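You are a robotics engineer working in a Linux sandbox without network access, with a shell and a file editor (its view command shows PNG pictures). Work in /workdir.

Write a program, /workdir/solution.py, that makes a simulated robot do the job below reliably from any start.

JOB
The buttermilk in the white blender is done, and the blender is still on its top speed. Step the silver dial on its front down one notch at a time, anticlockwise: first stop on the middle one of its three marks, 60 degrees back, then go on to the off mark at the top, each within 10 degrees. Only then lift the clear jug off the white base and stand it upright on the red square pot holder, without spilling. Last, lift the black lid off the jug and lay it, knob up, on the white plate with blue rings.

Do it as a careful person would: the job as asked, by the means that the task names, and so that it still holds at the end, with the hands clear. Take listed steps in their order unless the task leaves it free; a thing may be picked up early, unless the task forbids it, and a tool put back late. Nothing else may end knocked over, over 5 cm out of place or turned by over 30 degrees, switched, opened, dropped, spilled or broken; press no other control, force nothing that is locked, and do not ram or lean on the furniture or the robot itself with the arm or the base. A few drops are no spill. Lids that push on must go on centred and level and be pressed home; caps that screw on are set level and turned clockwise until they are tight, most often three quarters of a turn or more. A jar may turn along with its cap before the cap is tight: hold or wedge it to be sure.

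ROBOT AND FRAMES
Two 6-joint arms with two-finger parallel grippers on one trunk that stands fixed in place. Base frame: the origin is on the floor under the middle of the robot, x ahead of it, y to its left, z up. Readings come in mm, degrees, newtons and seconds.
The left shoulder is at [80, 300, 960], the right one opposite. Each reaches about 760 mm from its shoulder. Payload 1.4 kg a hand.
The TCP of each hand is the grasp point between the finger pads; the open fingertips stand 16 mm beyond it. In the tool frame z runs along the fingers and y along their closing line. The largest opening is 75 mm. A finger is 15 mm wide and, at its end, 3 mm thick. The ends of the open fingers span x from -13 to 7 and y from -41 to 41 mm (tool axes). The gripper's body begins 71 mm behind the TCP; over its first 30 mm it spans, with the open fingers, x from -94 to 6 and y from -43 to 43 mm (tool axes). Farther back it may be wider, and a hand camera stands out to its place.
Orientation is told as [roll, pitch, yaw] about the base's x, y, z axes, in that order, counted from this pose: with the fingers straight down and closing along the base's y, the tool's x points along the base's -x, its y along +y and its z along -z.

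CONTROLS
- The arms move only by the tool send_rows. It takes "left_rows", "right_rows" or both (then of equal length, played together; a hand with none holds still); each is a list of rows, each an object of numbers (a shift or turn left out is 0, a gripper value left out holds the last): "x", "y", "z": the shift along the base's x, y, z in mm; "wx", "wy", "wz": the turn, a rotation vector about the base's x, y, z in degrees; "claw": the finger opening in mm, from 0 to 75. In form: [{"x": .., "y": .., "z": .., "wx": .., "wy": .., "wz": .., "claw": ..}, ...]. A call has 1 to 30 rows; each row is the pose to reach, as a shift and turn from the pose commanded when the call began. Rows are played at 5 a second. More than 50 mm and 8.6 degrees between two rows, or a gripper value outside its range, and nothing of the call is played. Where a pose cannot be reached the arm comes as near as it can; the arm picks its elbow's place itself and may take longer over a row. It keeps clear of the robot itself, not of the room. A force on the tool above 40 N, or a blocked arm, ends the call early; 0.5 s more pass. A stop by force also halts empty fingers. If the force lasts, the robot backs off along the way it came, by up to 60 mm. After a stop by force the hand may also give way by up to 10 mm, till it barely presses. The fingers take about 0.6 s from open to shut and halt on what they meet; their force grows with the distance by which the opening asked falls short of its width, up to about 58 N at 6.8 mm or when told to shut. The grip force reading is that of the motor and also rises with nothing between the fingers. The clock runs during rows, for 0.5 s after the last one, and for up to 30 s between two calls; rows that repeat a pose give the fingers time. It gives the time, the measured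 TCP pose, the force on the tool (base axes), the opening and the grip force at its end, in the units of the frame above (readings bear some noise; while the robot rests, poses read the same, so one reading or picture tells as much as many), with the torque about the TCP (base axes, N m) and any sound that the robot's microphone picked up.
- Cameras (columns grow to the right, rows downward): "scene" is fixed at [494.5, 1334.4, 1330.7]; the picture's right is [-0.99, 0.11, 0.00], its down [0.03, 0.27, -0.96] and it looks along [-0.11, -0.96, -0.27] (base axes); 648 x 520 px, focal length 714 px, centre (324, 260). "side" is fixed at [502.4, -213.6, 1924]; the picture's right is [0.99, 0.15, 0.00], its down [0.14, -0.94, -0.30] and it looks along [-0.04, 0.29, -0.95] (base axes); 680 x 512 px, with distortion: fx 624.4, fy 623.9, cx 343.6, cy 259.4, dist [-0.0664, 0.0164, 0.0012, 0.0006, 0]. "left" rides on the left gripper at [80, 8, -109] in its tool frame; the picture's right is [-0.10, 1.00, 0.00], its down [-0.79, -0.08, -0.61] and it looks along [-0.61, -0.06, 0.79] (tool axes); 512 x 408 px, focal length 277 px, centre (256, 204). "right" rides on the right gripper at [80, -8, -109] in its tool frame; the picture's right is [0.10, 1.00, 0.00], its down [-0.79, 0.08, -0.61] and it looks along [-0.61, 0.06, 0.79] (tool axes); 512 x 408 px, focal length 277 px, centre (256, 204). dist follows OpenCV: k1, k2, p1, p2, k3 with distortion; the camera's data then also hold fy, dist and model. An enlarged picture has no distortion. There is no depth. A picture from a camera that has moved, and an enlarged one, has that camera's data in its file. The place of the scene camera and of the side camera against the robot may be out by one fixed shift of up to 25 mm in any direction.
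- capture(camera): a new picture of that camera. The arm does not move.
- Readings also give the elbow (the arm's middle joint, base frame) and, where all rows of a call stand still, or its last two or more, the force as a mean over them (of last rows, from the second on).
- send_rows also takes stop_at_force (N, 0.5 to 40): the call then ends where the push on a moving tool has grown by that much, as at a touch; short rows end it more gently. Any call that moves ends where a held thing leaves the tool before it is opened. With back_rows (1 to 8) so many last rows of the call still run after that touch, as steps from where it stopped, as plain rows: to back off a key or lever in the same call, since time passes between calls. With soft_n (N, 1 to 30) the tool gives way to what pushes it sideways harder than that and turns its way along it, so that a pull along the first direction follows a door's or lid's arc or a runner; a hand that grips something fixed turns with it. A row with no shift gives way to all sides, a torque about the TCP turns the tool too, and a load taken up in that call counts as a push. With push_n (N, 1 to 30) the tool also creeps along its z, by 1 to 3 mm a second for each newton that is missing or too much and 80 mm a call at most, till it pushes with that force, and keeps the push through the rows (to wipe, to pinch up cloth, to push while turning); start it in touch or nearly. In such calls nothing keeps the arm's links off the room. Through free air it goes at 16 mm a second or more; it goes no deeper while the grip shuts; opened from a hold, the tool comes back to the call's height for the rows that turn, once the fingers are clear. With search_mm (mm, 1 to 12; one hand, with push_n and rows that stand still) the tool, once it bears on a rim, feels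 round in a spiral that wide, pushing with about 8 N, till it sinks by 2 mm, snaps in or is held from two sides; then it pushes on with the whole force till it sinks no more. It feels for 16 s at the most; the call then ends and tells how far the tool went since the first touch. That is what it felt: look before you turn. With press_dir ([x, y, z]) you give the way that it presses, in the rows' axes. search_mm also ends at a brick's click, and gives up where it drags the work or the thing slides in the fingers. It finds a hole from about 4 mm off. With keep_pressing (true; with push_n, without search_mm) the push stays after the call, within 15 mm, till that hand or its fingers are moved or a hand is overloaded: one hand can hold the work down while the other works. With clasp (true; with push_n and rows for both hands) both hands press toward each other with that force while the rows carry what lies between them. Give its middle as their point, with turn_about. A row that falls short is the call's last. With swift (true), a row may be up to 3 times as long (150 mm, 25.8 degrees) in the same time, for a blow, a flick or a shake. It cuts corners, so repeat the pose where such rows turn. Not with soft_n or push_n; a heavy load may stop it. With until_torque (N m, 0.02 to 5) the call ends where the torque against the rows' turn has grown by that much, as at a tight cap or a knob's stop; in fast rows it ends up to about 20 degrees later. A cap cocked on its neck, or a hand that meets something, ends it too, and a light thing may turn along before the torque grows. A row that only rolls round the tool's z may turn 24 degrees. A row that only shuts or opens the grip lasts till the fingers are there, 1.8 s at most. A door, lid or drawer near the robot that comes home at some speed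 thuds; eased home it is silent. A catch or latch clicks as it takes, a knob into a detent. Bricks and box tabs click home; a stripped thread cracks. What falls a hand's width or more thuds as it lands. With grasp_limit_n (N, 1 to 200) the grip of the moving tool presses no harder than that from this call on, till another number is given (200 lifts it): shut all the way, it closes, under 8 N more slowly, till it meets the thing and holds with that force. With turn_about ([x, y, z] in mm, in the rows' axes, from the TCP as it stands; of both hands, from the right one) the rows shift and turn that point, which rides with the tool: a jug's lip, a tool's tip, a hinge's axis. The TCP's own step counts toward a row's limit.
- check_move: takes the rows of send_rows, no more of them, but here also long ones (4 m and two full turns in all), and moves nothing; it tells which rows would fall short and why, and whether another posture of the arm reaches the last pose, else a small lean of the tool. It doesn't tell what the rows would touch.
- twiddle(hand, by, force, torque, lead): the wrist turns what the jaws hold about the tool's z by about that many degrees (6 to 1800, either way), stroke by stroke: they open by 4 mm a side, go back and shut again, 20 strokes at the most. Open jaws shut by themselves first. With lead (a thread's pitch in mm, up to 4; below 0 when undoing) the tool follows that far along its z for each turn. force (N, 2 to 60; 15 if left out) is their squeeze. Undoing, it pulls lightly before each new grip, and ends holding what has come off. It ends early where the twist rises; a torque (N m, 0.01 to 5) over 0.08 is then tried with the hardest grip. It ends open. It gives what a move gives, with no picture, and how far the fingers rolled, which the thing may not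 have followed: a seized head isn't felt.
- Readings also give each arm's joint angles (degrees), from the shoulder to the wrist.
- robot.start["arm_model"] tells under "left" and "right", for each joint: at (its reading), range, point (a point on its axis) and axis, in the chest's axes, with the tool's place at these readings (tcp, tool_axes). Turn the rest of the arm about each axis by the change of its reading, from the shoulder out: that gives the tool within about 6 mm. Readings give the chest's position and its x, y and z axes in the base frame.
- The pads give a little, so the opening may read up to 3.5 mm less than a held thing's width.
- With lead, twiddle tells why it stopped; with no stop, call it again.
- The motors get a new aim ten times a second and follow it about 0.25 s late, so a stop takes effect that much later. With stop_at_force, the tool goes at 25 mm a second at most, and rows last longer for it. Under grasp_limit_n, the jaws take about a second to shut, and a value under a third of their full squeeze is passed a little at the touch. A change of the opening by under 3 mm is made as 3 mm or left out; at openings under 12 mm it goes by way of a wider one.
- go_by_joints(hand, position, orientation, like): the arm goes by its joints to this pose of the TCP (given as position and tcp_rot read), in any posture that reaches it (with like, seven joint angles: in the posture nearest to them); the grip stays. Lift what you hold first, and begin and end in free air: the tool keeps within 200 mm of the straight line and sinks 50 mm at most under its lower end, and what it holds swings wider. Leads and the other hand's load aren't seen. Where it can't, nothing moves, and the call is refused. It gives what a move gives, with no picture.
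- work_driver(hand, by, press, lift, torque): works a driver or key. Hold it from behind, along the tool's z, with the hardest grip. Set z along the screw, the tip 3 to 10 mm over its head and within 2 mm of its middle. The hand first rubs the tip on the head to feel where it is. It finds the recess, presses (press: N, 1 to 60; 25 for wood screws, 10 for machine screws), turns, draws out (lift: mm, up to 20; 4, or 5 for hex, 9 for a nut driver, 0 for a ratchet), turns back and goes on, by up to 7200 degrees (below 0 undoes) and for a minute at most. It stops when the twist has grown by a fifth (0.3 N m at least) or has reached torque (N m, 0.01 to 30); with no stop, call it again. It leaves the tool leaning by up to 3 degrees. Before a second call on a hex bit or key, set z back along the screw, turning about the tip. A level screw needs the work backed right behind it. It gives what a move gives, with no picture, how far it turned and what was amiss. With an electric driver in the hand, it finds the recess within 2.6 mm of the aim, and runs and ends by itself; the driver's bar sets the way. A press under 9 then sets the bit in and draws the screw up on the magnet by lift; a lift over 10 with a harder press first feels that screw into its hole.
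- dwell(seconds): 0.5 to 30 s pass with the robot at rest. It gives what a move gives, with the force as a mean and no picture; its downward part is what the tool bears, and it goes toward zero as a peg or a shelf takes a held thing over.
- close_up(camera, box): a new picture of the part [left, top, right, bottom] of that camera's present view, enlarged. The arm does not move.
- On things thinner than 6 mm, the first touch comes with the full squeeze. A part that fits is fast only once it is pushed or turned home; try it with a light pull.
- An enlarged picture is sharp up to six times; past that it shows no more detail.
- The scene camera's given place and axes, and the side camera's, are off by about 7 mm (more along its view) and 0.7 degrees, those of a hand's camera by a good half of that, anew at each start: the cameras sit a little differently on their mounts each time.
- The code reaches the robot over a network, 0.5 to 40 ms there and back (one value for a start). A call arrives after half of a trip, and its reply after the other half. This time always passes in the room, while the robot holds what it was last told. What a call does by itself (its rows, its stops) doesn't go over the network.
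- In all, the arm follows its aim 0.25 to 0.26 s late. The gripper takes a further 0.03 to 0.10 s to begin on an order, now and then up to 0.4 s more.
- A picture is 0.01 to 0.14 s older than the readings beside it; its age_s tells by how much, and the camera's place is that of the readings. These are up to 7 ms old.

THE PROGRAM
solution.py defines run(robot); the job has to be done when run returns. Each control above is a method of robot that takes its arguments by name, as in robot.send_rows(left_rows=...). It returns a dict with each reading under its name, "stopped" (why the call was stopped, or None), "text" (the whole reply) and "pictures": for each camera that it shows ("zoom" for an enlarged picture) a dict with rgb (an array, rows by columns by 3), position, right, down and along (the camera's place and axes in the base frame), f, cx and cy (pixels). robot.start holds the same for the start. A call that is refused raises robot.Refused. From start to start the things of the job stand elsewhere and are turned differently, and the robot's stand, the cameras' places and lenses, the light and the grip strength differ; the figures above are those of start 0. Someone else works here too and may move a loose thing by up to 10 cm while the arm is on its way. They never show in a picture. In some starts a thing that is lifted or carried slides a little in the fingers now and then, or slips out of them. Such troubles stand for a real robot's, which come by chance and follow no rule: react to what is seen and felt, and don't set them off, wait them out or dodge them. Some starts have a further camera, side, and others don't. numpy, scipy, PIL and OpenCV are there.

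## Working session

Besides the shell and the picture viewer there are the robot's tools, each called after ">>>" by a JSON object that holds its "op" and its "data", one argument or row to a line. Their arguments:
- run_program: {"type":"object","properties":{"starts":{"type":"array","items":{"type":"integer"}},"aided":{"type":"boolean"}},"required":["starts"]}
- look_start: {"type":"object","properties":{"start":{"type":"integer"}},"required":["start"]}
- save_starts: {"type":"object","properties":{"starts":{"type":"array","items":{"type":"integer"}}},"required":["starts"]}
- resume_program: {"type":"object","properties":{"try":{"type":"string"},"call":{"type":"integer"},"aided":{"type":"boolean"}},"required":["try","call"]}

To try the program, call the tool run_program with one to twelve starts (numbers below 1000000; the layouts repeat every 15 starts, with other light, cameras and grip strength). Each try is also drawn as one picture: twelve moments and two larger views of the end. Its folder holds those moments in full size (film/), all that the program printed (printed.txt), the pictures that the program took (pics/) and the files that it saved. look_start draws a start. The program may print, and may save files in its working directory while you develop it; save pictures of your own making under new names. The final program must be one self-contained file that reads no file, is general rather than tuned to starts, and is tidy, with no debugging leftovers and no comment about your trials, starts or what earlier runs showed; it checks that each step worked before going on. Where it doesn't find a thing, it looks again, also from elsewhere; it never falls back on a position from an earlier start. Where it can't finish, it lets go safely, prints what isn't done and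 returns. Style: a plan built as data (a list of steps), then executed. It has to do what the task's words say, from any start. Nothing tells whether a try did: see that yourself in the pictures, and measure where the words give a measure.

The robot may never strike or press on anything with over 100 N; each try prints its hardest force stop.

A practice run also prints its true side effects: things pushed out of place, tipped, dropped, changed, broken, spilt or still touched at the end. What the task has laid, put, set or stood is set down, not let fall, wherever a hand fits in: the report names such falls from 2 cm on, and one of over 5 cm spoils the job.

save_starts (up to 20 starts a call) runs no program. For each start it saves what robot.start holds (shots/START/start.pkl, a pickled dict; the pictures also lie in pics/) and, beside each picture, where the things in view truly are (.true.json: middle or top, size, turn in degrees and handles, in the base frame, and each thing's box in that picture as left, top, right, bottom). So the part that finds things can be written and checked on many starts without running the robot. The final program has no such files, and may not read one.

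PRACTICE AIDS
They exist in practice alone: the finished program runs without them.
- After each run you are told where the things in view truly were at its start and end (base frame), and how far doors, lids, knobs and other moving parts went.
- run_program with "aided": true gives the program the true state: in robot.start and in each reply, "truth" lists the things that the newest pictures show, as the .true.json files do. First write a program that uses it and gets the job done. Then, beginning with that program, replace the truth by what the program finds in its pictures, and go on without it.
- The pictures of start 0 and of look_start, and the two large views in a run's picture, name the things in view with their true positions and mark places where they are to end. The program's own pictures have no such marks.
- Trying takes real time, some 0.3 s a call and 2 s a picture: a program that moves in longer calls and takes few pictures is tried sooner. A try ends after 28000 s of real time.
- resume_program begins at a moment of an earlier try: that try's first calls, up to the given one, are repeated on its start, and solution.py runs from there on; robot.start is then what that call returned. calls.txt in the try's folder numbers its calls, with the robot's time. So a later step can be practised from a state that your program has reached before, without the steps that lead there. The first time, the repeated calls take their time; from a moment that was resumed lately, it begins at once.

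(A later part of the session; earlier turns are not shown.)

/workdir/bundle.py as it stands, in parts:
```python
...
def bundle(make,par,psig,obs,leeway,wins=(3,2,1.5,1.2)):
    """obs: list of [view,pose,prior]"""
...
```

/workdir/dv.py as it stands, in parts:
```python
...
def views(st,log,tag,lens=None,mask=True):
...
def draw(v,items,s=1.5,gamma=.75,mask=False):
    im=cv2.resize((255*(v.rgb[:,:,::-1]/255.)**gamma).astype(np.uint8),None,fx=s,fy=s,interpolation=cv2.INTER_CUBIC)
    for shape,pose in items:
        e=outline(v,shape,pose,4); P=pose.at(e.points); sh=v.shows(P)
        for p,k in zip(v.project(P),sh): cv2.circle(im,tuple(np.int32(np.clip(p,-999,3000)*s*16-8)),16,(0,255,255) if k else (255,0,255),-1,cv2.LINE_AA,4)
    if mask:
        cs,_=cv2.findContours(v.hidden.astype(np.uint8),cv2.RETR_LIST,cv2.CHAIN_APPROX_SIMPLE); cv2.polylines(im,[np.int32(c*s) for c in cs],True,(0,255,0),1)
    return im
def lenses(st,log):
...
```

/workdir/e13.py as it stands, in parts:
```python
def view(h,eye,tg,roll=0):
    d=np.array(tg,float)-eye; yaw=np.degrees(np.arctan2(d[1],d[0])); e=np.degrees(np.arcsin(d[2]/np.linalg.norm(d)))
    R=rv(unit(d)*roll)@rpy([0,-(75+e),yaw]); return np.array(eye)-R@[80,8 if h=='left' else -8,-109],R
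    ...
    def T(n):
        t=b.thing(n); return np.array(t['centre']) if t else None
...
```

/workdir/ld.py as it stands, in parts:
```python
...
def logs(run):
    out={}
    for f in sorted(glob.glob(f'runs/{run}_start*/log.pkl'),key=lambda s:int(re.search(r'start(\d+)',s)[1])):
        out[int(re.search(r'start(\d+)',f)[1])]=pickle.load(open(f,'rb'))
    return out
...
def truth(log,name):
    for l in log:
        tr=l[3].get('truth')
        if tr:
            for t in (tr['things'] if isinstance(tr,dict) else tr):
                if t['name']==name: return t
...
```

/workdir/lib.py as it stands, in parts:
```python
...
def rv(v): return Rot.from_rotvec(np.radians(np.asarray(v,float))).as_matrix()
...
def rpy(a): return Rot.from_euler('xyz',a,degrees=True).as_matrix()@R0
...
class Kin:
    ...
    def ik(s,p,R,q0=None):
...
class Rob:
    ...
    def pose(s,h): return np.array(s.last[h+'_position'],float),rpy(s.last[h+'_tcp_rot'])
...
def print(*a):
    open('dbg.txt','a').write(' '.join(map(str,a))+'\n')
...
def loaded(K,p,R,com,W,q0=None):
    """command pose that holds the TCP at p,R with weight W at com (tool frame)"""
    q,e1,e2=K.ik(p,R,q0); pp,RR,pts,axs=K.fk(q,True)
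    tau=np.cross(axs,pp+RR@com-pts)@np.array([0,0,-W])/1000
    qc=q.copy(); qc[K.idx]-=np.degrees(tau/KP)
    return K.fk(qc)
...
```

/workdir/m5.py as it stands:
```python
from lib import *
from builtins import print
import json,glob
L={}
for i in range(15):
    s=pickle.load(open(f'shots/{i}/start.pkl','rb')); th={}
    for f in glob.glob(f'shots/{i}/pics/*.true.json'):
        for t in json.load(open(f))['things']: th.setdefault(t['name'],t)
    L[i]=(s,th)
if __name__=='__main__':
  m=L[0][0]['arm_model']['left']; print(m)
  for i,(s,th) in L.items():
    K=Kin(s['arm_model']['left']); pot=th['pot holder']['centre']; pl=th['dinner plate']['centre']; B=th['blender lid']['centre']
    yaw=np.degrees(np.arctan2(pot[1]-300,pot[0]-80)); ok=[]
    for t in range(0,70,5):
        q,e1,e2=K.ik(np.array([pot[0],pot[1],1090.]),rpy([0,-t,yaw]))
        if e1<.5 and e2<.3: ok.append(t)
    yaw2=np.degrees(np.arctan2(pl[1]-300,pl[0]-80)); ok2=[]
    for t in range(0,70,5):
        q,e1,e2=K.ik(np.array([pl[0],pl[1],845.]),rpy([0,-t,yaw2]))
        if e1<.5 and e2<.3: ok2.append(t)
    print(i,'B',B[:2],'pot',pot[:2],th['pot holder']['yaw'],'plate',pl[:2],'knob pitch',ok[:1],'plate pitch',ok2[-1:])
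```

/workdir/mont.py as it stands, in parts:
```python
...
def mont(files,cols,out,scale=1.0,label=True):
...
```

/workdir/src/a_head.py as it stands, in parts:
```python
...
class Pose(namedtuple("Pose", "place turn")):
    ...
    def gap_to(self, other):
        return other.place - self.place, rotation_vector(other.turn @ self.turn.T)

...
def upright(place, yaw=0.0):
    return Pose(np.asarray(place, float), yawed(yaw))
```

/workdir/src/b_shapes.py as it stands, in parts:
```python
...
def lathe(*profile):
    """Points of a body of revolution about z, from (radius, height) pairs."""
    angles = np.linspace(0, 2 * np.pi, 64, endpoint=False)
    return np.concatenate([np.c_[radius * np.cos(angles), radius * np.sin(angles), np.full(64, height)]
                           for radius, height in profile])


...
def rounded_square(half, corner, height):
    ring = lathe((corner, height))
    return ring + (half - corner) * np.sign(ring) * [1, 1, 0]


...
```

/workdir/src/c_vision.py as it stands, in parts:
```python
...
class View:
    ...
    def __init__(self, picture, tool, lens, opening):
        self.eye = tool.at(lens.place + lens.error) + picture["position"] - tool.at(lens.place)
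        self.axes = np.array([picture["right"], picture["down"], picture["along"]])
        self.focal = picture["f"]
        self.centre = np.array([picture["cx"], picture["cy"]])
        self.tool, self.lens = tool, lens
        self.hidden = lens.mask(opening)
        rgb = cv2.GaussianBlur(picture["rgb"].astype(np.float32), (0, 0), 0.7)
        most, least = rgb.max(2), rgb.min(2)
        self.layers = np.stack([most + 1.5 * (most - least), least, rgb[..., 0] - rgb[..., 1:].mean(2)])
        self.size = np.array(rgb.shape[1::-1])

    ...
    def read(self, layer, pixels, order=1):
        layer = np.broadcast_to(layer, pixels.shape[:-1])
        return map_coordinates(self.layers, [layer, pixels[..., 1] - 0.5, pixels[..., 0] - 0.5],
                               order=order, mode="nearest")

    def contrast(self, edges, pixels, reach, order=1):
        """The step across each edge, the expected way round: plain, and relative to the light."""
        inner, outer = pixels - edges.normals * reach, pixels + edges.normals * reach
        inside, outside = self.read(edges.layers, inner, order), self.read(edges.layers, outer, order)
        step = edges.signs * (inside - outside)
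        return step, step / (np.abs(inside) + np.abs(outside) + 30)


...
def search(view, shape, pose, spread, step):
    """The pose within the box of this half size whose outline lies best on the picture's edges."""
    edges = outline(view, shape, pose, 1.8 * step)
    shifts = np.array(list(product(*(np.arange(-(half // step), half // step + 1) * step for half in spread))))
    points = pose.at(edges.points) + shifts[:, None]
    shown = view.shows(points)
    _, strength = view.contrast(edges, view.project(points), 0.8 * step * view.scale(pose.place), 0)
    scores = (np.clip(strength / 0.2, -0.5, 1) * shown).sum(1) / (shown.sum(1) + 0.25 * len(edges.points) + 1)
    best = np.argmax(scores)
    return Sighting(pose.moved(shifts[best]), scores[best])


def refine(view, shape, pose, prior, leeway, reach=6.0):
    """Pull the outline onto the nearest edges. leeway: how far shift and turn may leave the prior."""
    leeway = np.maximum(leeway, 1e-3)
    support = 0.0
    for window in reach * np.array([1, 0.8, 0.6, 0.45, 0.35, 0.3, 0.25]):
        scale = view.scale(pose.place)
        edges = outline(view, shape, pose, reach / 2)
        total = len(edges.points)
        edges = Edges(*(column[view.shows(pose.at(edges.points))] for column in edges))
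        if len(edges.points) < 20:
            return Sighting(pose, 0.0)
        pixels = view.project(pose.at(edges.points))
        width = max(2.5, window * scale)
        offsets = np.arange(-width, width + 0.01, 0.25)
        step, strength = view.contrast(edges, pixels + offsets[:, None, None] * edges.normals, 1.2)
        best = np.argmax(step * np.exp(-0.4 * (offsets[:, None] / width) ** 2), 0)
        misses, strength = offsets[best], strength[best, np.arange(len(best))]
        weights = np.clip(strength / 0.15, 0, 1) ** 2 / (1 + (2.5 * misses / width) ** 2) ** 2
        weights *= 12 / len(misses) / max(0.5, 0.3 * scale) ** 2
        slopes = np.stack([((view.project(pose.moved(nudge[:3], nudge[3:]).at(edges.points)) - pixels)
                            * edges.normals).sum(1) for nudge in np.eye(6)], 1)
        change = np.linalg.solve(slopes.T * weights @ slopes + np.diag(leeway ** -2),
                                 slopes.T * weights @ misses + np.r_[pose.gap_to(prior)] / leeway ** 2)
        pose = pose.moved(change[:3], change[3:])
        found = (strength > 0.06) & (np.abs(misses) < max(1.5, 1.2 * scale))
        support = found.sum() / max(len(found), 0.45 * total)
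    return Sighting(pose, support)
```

View /workdir/v/a.png

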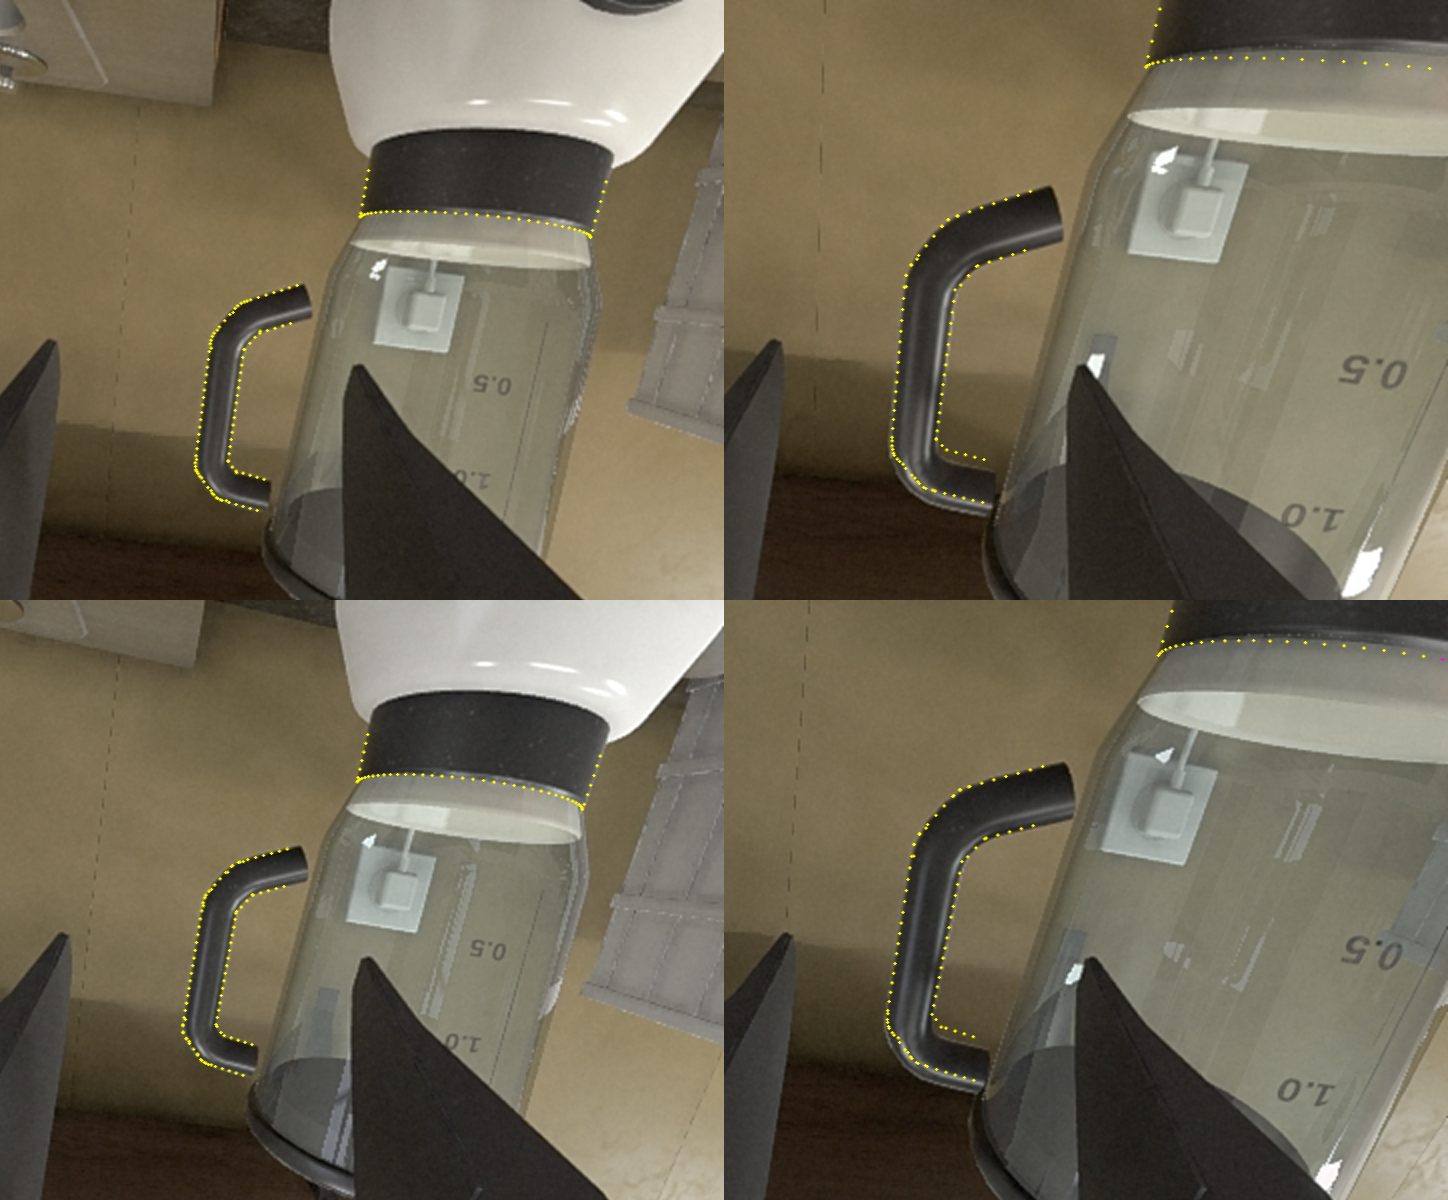

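```bash
cd /workdir; cat > m12.py <<'E'
from m5 import *
np.set_printoptions(suppress=True,linewidth=200)
K=Kin(L[0][0]['arm_model']['right'])
for pitch in (90,80,75,70):
  print('pitch',pitch)
  for name,H,yaw in (('pick',(720,-118,1085),0),('lift',(720,-118,1165),0),('lift',(720,-118,1165),10),('pot2',(620,34,1150),0),('pot2',(657,41,1150),20),('pot2',(657,41,945),20),('pot12',(479,-45,945),0),('pot12',(516,-38,945),20),('pot4',(530,-87,945),0),('pot4',(567,-80,945),20),('pot8',(517,48,945),20)):
    R=rpy([0,-pitch,yaw]); p=np.array(H,float)+rv([0,0,yaw])@[12,0,0]; com=R.T@rv([0,0,yaw])@[-10,100,-45.]
    q,e1,e2=K.ik(p,R); pc,Rc=loaded(K,p,R,com,9.5); qc,_,_=K.ik(pc,Rc,q)
    print('  ',name,H,yaw,np.round(q[K.idx]),round(e1,1),np.round(qc[K.idx]),np.round(pc-p))
E
python3 m12.py
```

```text
pitch 90
   pick (720, -118, 1085) 0 [ 20.  46.  60. -17. 110.  -0.] 0.0 [ 20.  42.  57. -31. 110.   5.] [-16.  -2. 142.]
   lift (720, -118, 1165) 0 [ 20.  51.  34.   5. 110.  -0.] 0.0 [ 20.  46.  30.  -8. 110.   5.] [-27.  -6. 139.]
   lift (720, -118, 1165) 10 [17. 48. 40.  3. 97. -0.] 0.0 [ 17.  43.  36. -10.  97.   5.] [-27.  -4. 137.]
   pot2 (620, 34, 1150) 0 [ 39.  44.  50.  -4. 129.  -0.] 0.0 [ 39.  39.  46. -18. 129.   5.] [-18. -11. 130.]
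   pot2 (657, 41, 1150) 20 [ 33.  48.  42.  -1. 103.  -0.] 0.0 [ 33.  43.  39. -14. 103.   5.] [-23. -10. 140.]
   pot2 (657, 41, 945) 20 [ 33.  56.  76. -42. 103.  -0.] 0.0 [ 33.  51.  72. -55. 103.   5.] [ -1.   4. 139.]
   pot12 (479, -45, 945) 0 [ 44.  28. 129. -68. 134.  -0.] 0.0 [ 44.  25. 127. -82. 134.   5.] [ 7. 11. 96.]
   pot12 (516, -38, 945) 20 [ 34.  29. 128. -67. 104.  -0.] 0.0 [ 34.  26. 125. -80. 104.   5.] [  5.   8. 109.]
   pot4 (530, -87, 945) 0 [ 34.  30. 126. -66. 124.  -0.] 0.0 [ 34.  26. 123. -80. 124.   5.] [  7.   9. 106.]
   pot4 (567, -80, 945) 20 [ 25.  33. 121. -64.  95.  -0.] 0.0 [ 25.  29. 118. -77.  95.   5.] [  5.   7. 110.]
   pot8 (517, 48, 945) 20 [ 43.  37. 112. -60. 113.  -0.] 0.0 [ 43.  33. 109. -74. 113.   5.] [  3.   8. 118.]
pitch 80
   pick (720, -118, 1085) 0 [ 19.  51.  42.   7. 109.   4.] 0.0 [ 19.  47.  39.  -6. 109.   9.] [ -7.   3. 138.]
   lift (720, -118, 1165) 0 [ 19.  63.   3.  32. 109.   3.] 17.6 [ 23. 118.   2.  88. 122.  22.] [-33.  -6. 122.]
   lift (720, -118, 1165) 10 [17. 63.  2. 33. 97.  1.] 14.0 [ 18. 118.   2.  88. 100.  10.] [-31.  -3. 120.]
   pot2 (620, 34, 1150) 0 [ 39.  58.  14.  30. 128.   7.] 2.1 [ 39.  53.  10.  16. 128.  13.] [-13.  -7. 123.]
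   pot2 (657, 41, 1150) 20 [ 32.  54.  24.  21. 102.   2.] 11.0 [ 32.  50.  21.   8. 101.   7.] [-24.  -9. 128.]
   pot2 (657, 41, 945) 20 [ 32.  54.  68. -23. 102.   2.] 0.0 [ 32.  50.  65. -36. 101.   8.] [  8.  12. 137.]
   pot12 (479, -45, 945) 0 [ 43.  22. 125. -43. 132.   9.] 0.0 [ 43.  18. 122. -56. 132.  15.] [16. 18. 98.]
   pot12 (516, -38, 945) 20 [ 34.  24. 123. -46. 103.   2.] 0.0 [ 34.  20. 120. -59. 103.   8.] [ 13.  16. 109.]
   pot4 (530, -87, 945) 0 [ 33.  24. 121. -44. 123.   6.] 0.0 [ 33.  21. 118. -57. 123.  12.] [ 17.  15. 106.]
   pot4 (567, -80, 945) 20 [ 25.  28. 116. -44.  95.   1.] 0.0 [ 25.  24. 113. -56.  94.   6.] [ 13.  13. 109.]
   pot8 (517, 48, 945) 20 [ 43.  33. 107. -40. 113.   4.] 0.0 [ 43.  29. 104. -53. 112.  10.] [ 11.  17. 118.]
pitch 75
   pick (720, -118, 1085) 0 [ 19.  63.  14.  29. 108.   5.] 0.2 [ 19.  59.  10.  16. 108.  10.] [ -5.   5. 132.]
   lift (720, -118, 1165) 0 [ 19.  53.  22.  27. 108.   4.] 28.9 [ 19.  48.  19.  14. 107.  10.] [-36.  -7. 115.]
   lift (720, -118, 1165) 10 [17. 53. 22. 27. 96.  1.] 25.7 [17. 48. 19. 15. 95.  7.] [-34.  -3. 113.]
   pot2 (620, 34, 1150) 0 [ 38.  51.  25.  30. 126.  10.] 15.7 [ 38.  47.  22.  16. 126.  15.] [-17. -10. 114.]
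   pot2 (657, 41, 1150) 20 [ 32.  54.  22.  26. 101.   3.] 22.9 [ 32.  49.  19.  14. 101.   8.] [-29. -11. 118.]
   pot2 (657, 41, 945) 20 [ 32.  55.  63. -12. 102.   3.] 0.0 [ 32.  50.  59. -25. 101.   8.] [ 11.  15. 134.]
   pot12 (479, -45, 945) 0 [ 42.  20. 121. -31. 130.  13.] 0.0 [ 42.  16. 118. -44. 131.  18.] [20. 21. 97.]
   pot12 (516, -38, 945) 20 [ 33.  22. 119. -36. 103.   4.] 0.0 [ 33.  19. 116. -49. 102.   9.] [ 17.  19. 106.]
   pot4 (530, -87, 945) 0 [ 33.  23. 118. -33. 121.   9.] 0.0 [ 33.  19. 115. -46. 121.  15.] [ 21.  18. 105.]
   pot4 (567, -80, 945) 20 [ 25.  27. 112. -34.  94.   1.] 0.0 [ 25.  23. 110. -46.  93.   6.] [ 17.  16. 107.]
   pot8 (517, 48, 945) 20 [ 43.  32. 104. -29. 112.   6.] 0.0 [ 43.  28. 101. -42. 111.  11.] [ 14.  20. 116.]
pitch 70
   pick (720, -118, 1085) 0 [ 19.  67.   4.  38. 107.   6.] 13.4 [ 19.  62.   2.  25. 106.  11.] [-12.   3. 120.]
   lift (720, -118, 1165) 0 [ 19.  49.  30.  25. 107.   5.] 36.5 [ 19.  44.  26.  12. 106.  10.] [-40.  -7. 110.]
   lift (720, -118, 1165) 10 [17. 49. 28. 27. 96.  2.] 35.3 [17. 44. 25. 14. 95.  7.] [-39.  -4. 105.]
   pot2 (620, 34, 1150) 0 [ 38.  52.  22.  36. 124.  13.] 26.9 [ 38.  47.  19.  23. 124.  18.] [-21. -12. 105.]
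   pot2 (657, 41, 1150) 20 [ 32.  53.  22.  31. 101.   3.] 34.5 [ 32.  49.  19.  18. 100.   9.] [-33. -13. 107.]
   pot2 (657, 41, 945) 20 [ 32.  57.  55.  -1. 101.   4.] 0.0 [ 32.  52.  52. -13. 100.   9.] [ 14.  18. 130.]
   pot12 (479, -45, 945) 0 [ 41.  19. 117. -20. 128.  17.] 0.0 [ 41.  15. 114. -33. 129.  22.] [24. 24. 96.]
   pot12 (516, -38, 945) 20 [ 33.  22. 115. -26. 102.   5.] 0.0 [ 33.  18. 112. -38. 101.  10.] [ 20.  22. 103.]
   pot4 (530, -87, 945) 0 [ 32.  22. 113. -22. 120.  12.] 0.0 [ 32.  18. 110. -35. 120.  17.] [ 25.  21. 103.]
   pot4 (567, -80, 945) 20 [ 25.  26. 108. -24.  94.   2.] 0.0 [ 25.  23. 105. -36.  93.   7.] [ 20.  19. 104.]
   pot8 (517, 48, 945) 20 [ 42.  32.  99. -19. 111.   8.] 0.0 [ 42.  28.  96. -32. 110.  13.] [ 17.  24. 113.]
```

```bash
cd /workdir; python3 - <<'E'
s=open('src/c_vision.py').read()
s=s.replace("""        step, strength = view.contrast(edges, pixels + offsets[:, None, None] * edges.normals, 1.2)
""","""        probes = pixels + offsets[:, None, None] * edges.normals
        step, strength = np.mean([view.contrast(edges, probes, max(1.0, gap * scale))
                                  for gap in (0.4, 1.0, 2.0)], 0)
""").replace("offsets = np.arange(-width, width + 0.01, 0.25)","offsets = np.linspace(-width, width, 41)")
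s=s.replace("""    points = pose.at(edges.points) + shifts[:, None]
""","""    shifts = shifts @ pose.turn.T
    points = pose.at(edges.points) + shifts[:, None]
""")
s=s.replace("""    leeway = np.maximum(leeway, 1e-3)
    support = 0.0
""","""    frame = np.kron(np.eye(2), prior.turn)
    stiffness = frame @ np.diag(np.maximum(leeway, 1e-3) ** -2.0) @ frame.T
    support = 0.0
""")
s=s.replace("np.diag(leeway ** -2),","stiffness,").replace("np.r_[pose.gap_to(prior)] / leeway ** 2)","stiffness @ np.r_[pose.gap_to(prior)])")
open('src/c_vision.py','w').write(s)
E
cat > m13.py <<'E'
from bundle import *
L=logs('014'); np.set_printoptions(suppress=True,linewidth=200); ims=[]
def pad(p): return [Part(np.r_[rounded_square(p[0],p[1],-p[2]),rounded_square(p[0],p[1],-p[3])],1,RED)]
def plate(p): return [Part(lathe((130,0),(130,-p[0])),1,WHITE),Part(lathe((p[1],-p[3])),-1,WHITE,'mark'),Part(lathe((p[2],-p[3]-.5)),1,WHITE,'mark')]
for make,p0,sig,name,tags,z in ((pad,[71,25,3,10],[2,9,2,2],'pot holder',('padsurvey','padzoom'),812),(plate,[3,124,119,1],[2,4,4,1],'dinner plate',('platesurvey','platezoom'),824)):
  obs=[]
  for i,(st,log) in L.items():
    ln=lenses(st,log); t=truth(log,name); B=upright([*t['centre'][:2],z],t['yaw'] if z==812 else 0)
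    for t in tags:
        v=views(st,log,t,ln)[0]; v.name=(i,t)
        a=search(v,make(p0),B,(60,60,50),5); b=refine(v,make(p0),a.pose,B,[30,30,20,3,3,5 if z==812 else 0]); obs.append([v,b.pose,B]); print(round(a.support,2),round(b.support,2),end=' | ')
  p=bundle(make,p0,sig,obs,np.array([20,20,20,3,3,3.]),wins=(4,3,2,1.5))
  E=np.array([np.r_[o[2].gap_to(o[1])] for o in obs]).reshape(10,2,6)
  print(np.round(E.mean(0),1)); print(np.round(E.std(0),1)); print(np.round((E[:,1]-E[:,0]).std(0),1))
  ims+=[draw(o[0],[(make(p),o[1])],1.5) for o in [obs[k] for k in (1,5)]]
mont(ims,2,'v/a.png')
E
time python3 m13.py
```

```text
0.79 0.94 | 0.79 0.96 | 0.78 0.99 | 0.77 0.99 | 0.79 1.0 | 0.78 0.95 | 0.79 0.99 | 0.79 0.93 | 0.79 1.0 | 0.79 0.9 | 0.79 0.96 | 0.79 0.94 | 0.79 0.97 | 0.78 0.95 | 0.76 1.0 | 0.76 0.9 | 0.79 0.93 | 0.79 0.93 | 0.77 1.0 | 0.77 0.98 | 4 [68.48 26.39  4.97  9.85] +- [0.54 0.32 1.25 1.27] med mm 0.39
3 [68.94 28.18  5.91  9.63] +- [0.52 0.31 1.09 1.11] med mm 0.34
2 [69.37 29.59  5.5   8.54] +- [0.58 0.33 1.31 1.32] med mm 0.28
1.5 [69.61 30.37  5.13  7.93] +- [0.69 0.36 1.38 1.38] med mm 0.2
[[-3.7 -1.4 -0.5 -0.7  0.9 -0.7]
 [-3.7  0.1 -0.1 -1.7  0.8 -1. ]]
[[14.3 11.2 12.7  1.1  1.9  2. ]
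 [14.9 12.3 13.8  1.3  2.   2.2]]
[1.4 4.3 2.7 1.4 0.6 0.5]
0.24 0.43 | 0.28 0.48 | 0.21 0.32 | 0.26 0.41 | 0.3 0.52 | 0.31 0.64 | 0.29 0.65 | 0.31 0.6 | 0.32 0.81 | 0.36 0.7 | 0.32 0.57 | 0.35 0.63 | 0.27 0.47 | 0.39 0.68 | 0.27 0.51 | 0.28 0.59 | 0.27 0.52 | 0.3 0.51 | 0.3 0.63 | 0.34 0.69 | 4 [  3.59 124.4  120.01   2.32] +- [0.17 0.08 0.08 0.08] med mm 0.59
3 [  2.78 124.4  120.18   2.49] +- [0.17 0.08 0.08 0.08] med mm 0.5
2 [  2.33 124.37 120.15   2.5 ] +- [0.17 0.08 0.09 0.08] med mm 0.42
1.5 [  2.16 124.35 120.1    2.48] +- [0.17 0.09 0.09 0.08] med mm 0.37
[[-4.2  1.7 12.1  0.7 -0.1  0.2]
 [-5.6  7.1  7.8  0.9 -0.2  0.5]]
[[ 9.8  9.2 22.9  1.5  1.3  0.2]
 [10.1 14.  21.8  1.5  0.9  0.3]]
[ 1.7 10.8  5.6  1.1  0.8  0.3]
real	0m58.126s
user	0m50.845s
sys	0m7.375s
```

View /workdir/v/a.png

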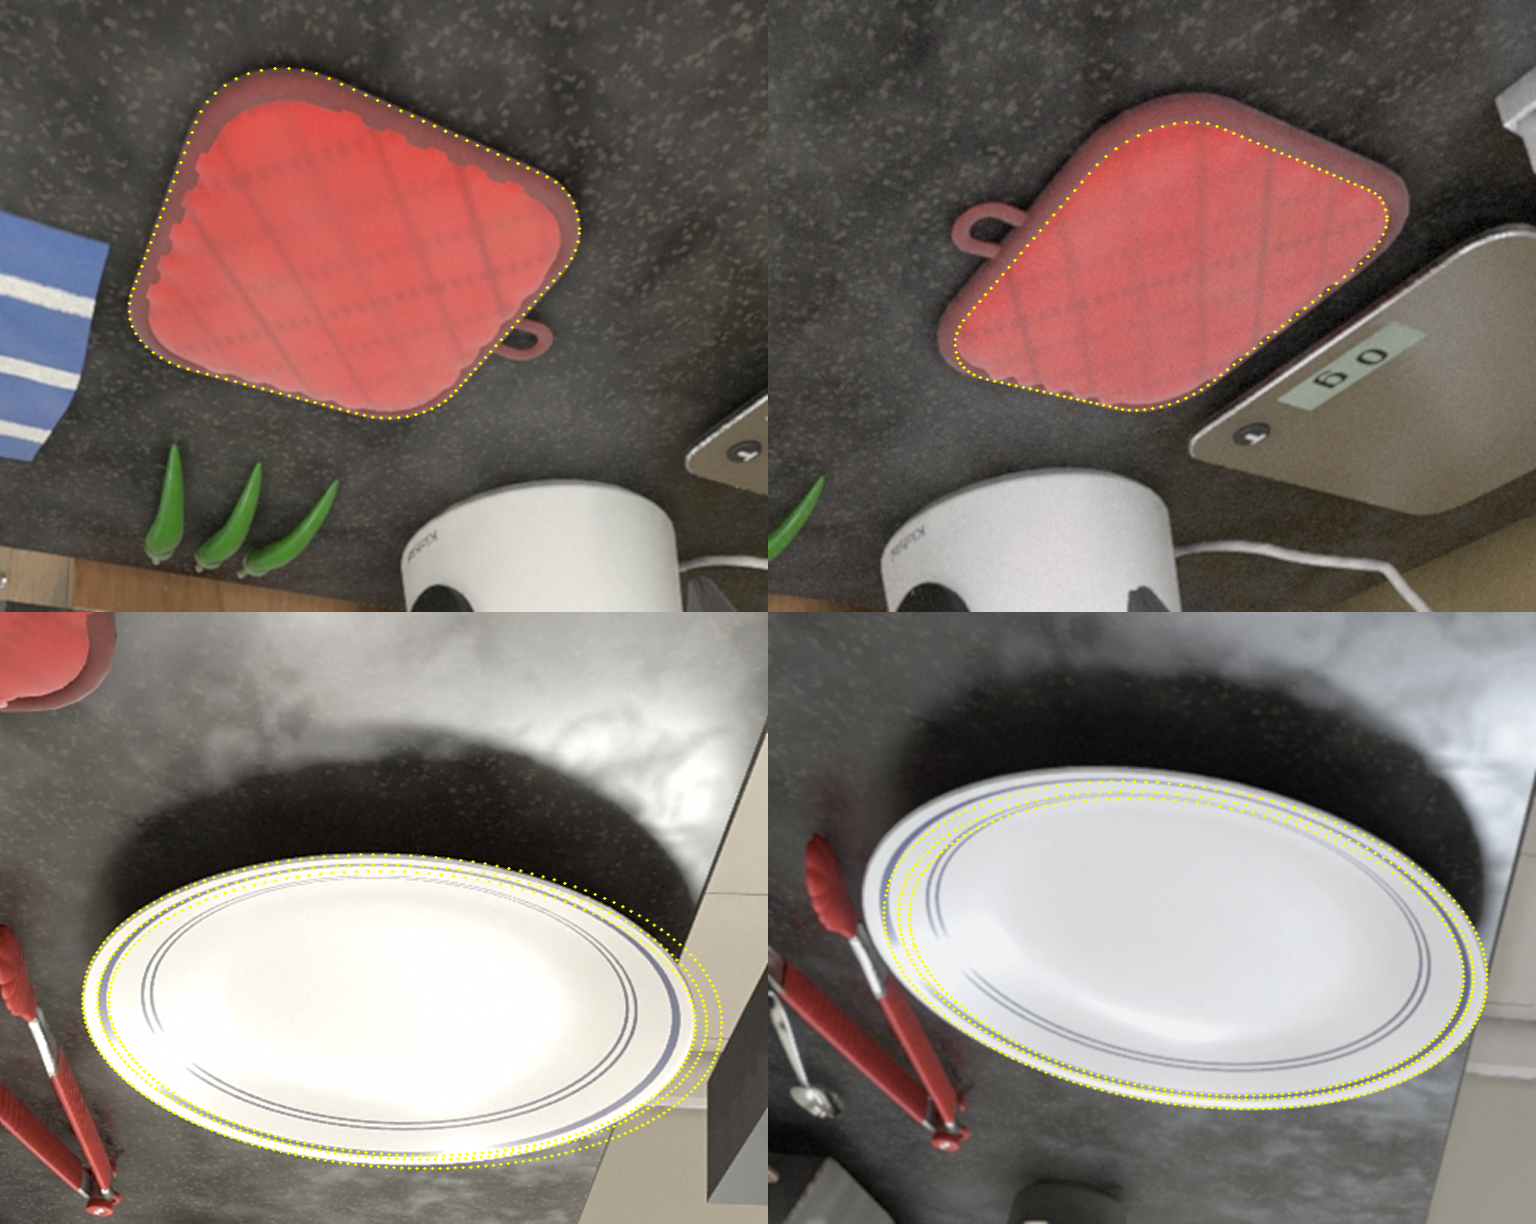

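```bash
cd /workdir; python3 - <<'E'
s=open('src/c_vision.py').read()
s=s.replace("""        self.layers = np.stack([most + 1.5 * (most - least), least, rgb[..., 0] - rgb[..., 1:].mean(2)])
""","""        redness = (rgb[..., 0] - rgb[..., 1:].max(2)) / (rgb.sum(2) + 30)
        self.layers = np.stack([most + 1.5 * (most - least), least, 1000 * np.clip(redness - 0.04, 0, 0.1)])
""")
open('src/c_vision.py','w').write(s)
E
sed -i 's/^def plate.*/def plate(p): return [Part(lathe((130,0),(130,-p[0])),1,WHITE)]/; s/(plate,\[3,124,119,1\],\[2,4,4,1\]/(plate,[2],[2]/; s/\[71,25,3,10\],\[2,9,2,2\]/[71,30,5,8],[.5,9,2,2]/' m13.py; time python3 m13.py
```

```text
0.76 0.96 | 0.76 0.98 | 0.72 0.97 | 0.74 0.97 | 0.75 0.95 | 0.73 0.97 | 0.75 0.96 | 0.76 0.97 | 0.76 0.96 | 0.79 0.98 | 0.76 0.97 | 0.76 0.98 | 0.68 0.98 | 0.66 0.98 | 0.75 0.96 | 0.76 0.98 | 0.74 0.94 | 0.77 0.98 | 0.67 0.95 | 0.72 0.97 | 4 [72.04 33.85  5.4   8.02] +- [0.39 0.22 1.07 1.1 ] med mm 0.28
3 [71.83 34.18  5.4   8.31] +- [0.35 0.22 1.03 1.02] med mm 0.24
2 [71.83 34.27  5.46  8.48] +- [0.37 0.24 1.18 1.18] med mm 0.23
1.5 [71.88 34.37  4.91  8.02] +- [0.35 0.23 0.95 0.96] med mm 0.21
[[-11.9  11.6   9.8  -1.7   0.8  -1.1]
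 [ -9.6   8.1   6.   -1.5   0.9  -1. ]]
[[8.8 6.3 8.1 1.3 2.4 2. ]
 [9.2 6.3 8.4 1.3 2.5 2. ]]
[1.  1.  1.  0.2 0.2 0.3]
0.64 0.76 | 0.61 0.66 | 0.57 1.0 | 0.53 0.67 | 0.7 1.0 | 0.69 1.0 | 0.74 0.99 | 0.75 1.0 | 0.64 0.96 | 0.66 0.95 | 0.78 1.0 | 0.79 1.0 | 0.77 1.0 | 0.77 1.0 | 0.67 1.0 | 0.62 0.78 | 0.7 0.99 | 0.69 1.0 | 0.79 1.0 | 0.79 1.0 | 4 [1.67] +- [0.22] med mm 0.24
3 [1.65] +- [0.23] med mm 0.21
2 [1.64] +- [0.23] med mm 0.19
1.5 [1.63] +- [0.24] med mm 0.17
[[-4.4  3.   9.8  1.1  0.1  0.1]
 [-3.9  7.3  6.4  0.9 -0.   0.5]]
[[ 9.3  9.6 21.1  1.7  1.4  0.3]
 [ 9.1  9.8 22.3  1.4  1.2  0.5]]
[1.3 6.4 4.3 0.5 0.4 0.6]
real	0m28.711s
user	0m26.767s
sys	0m2.091s
```

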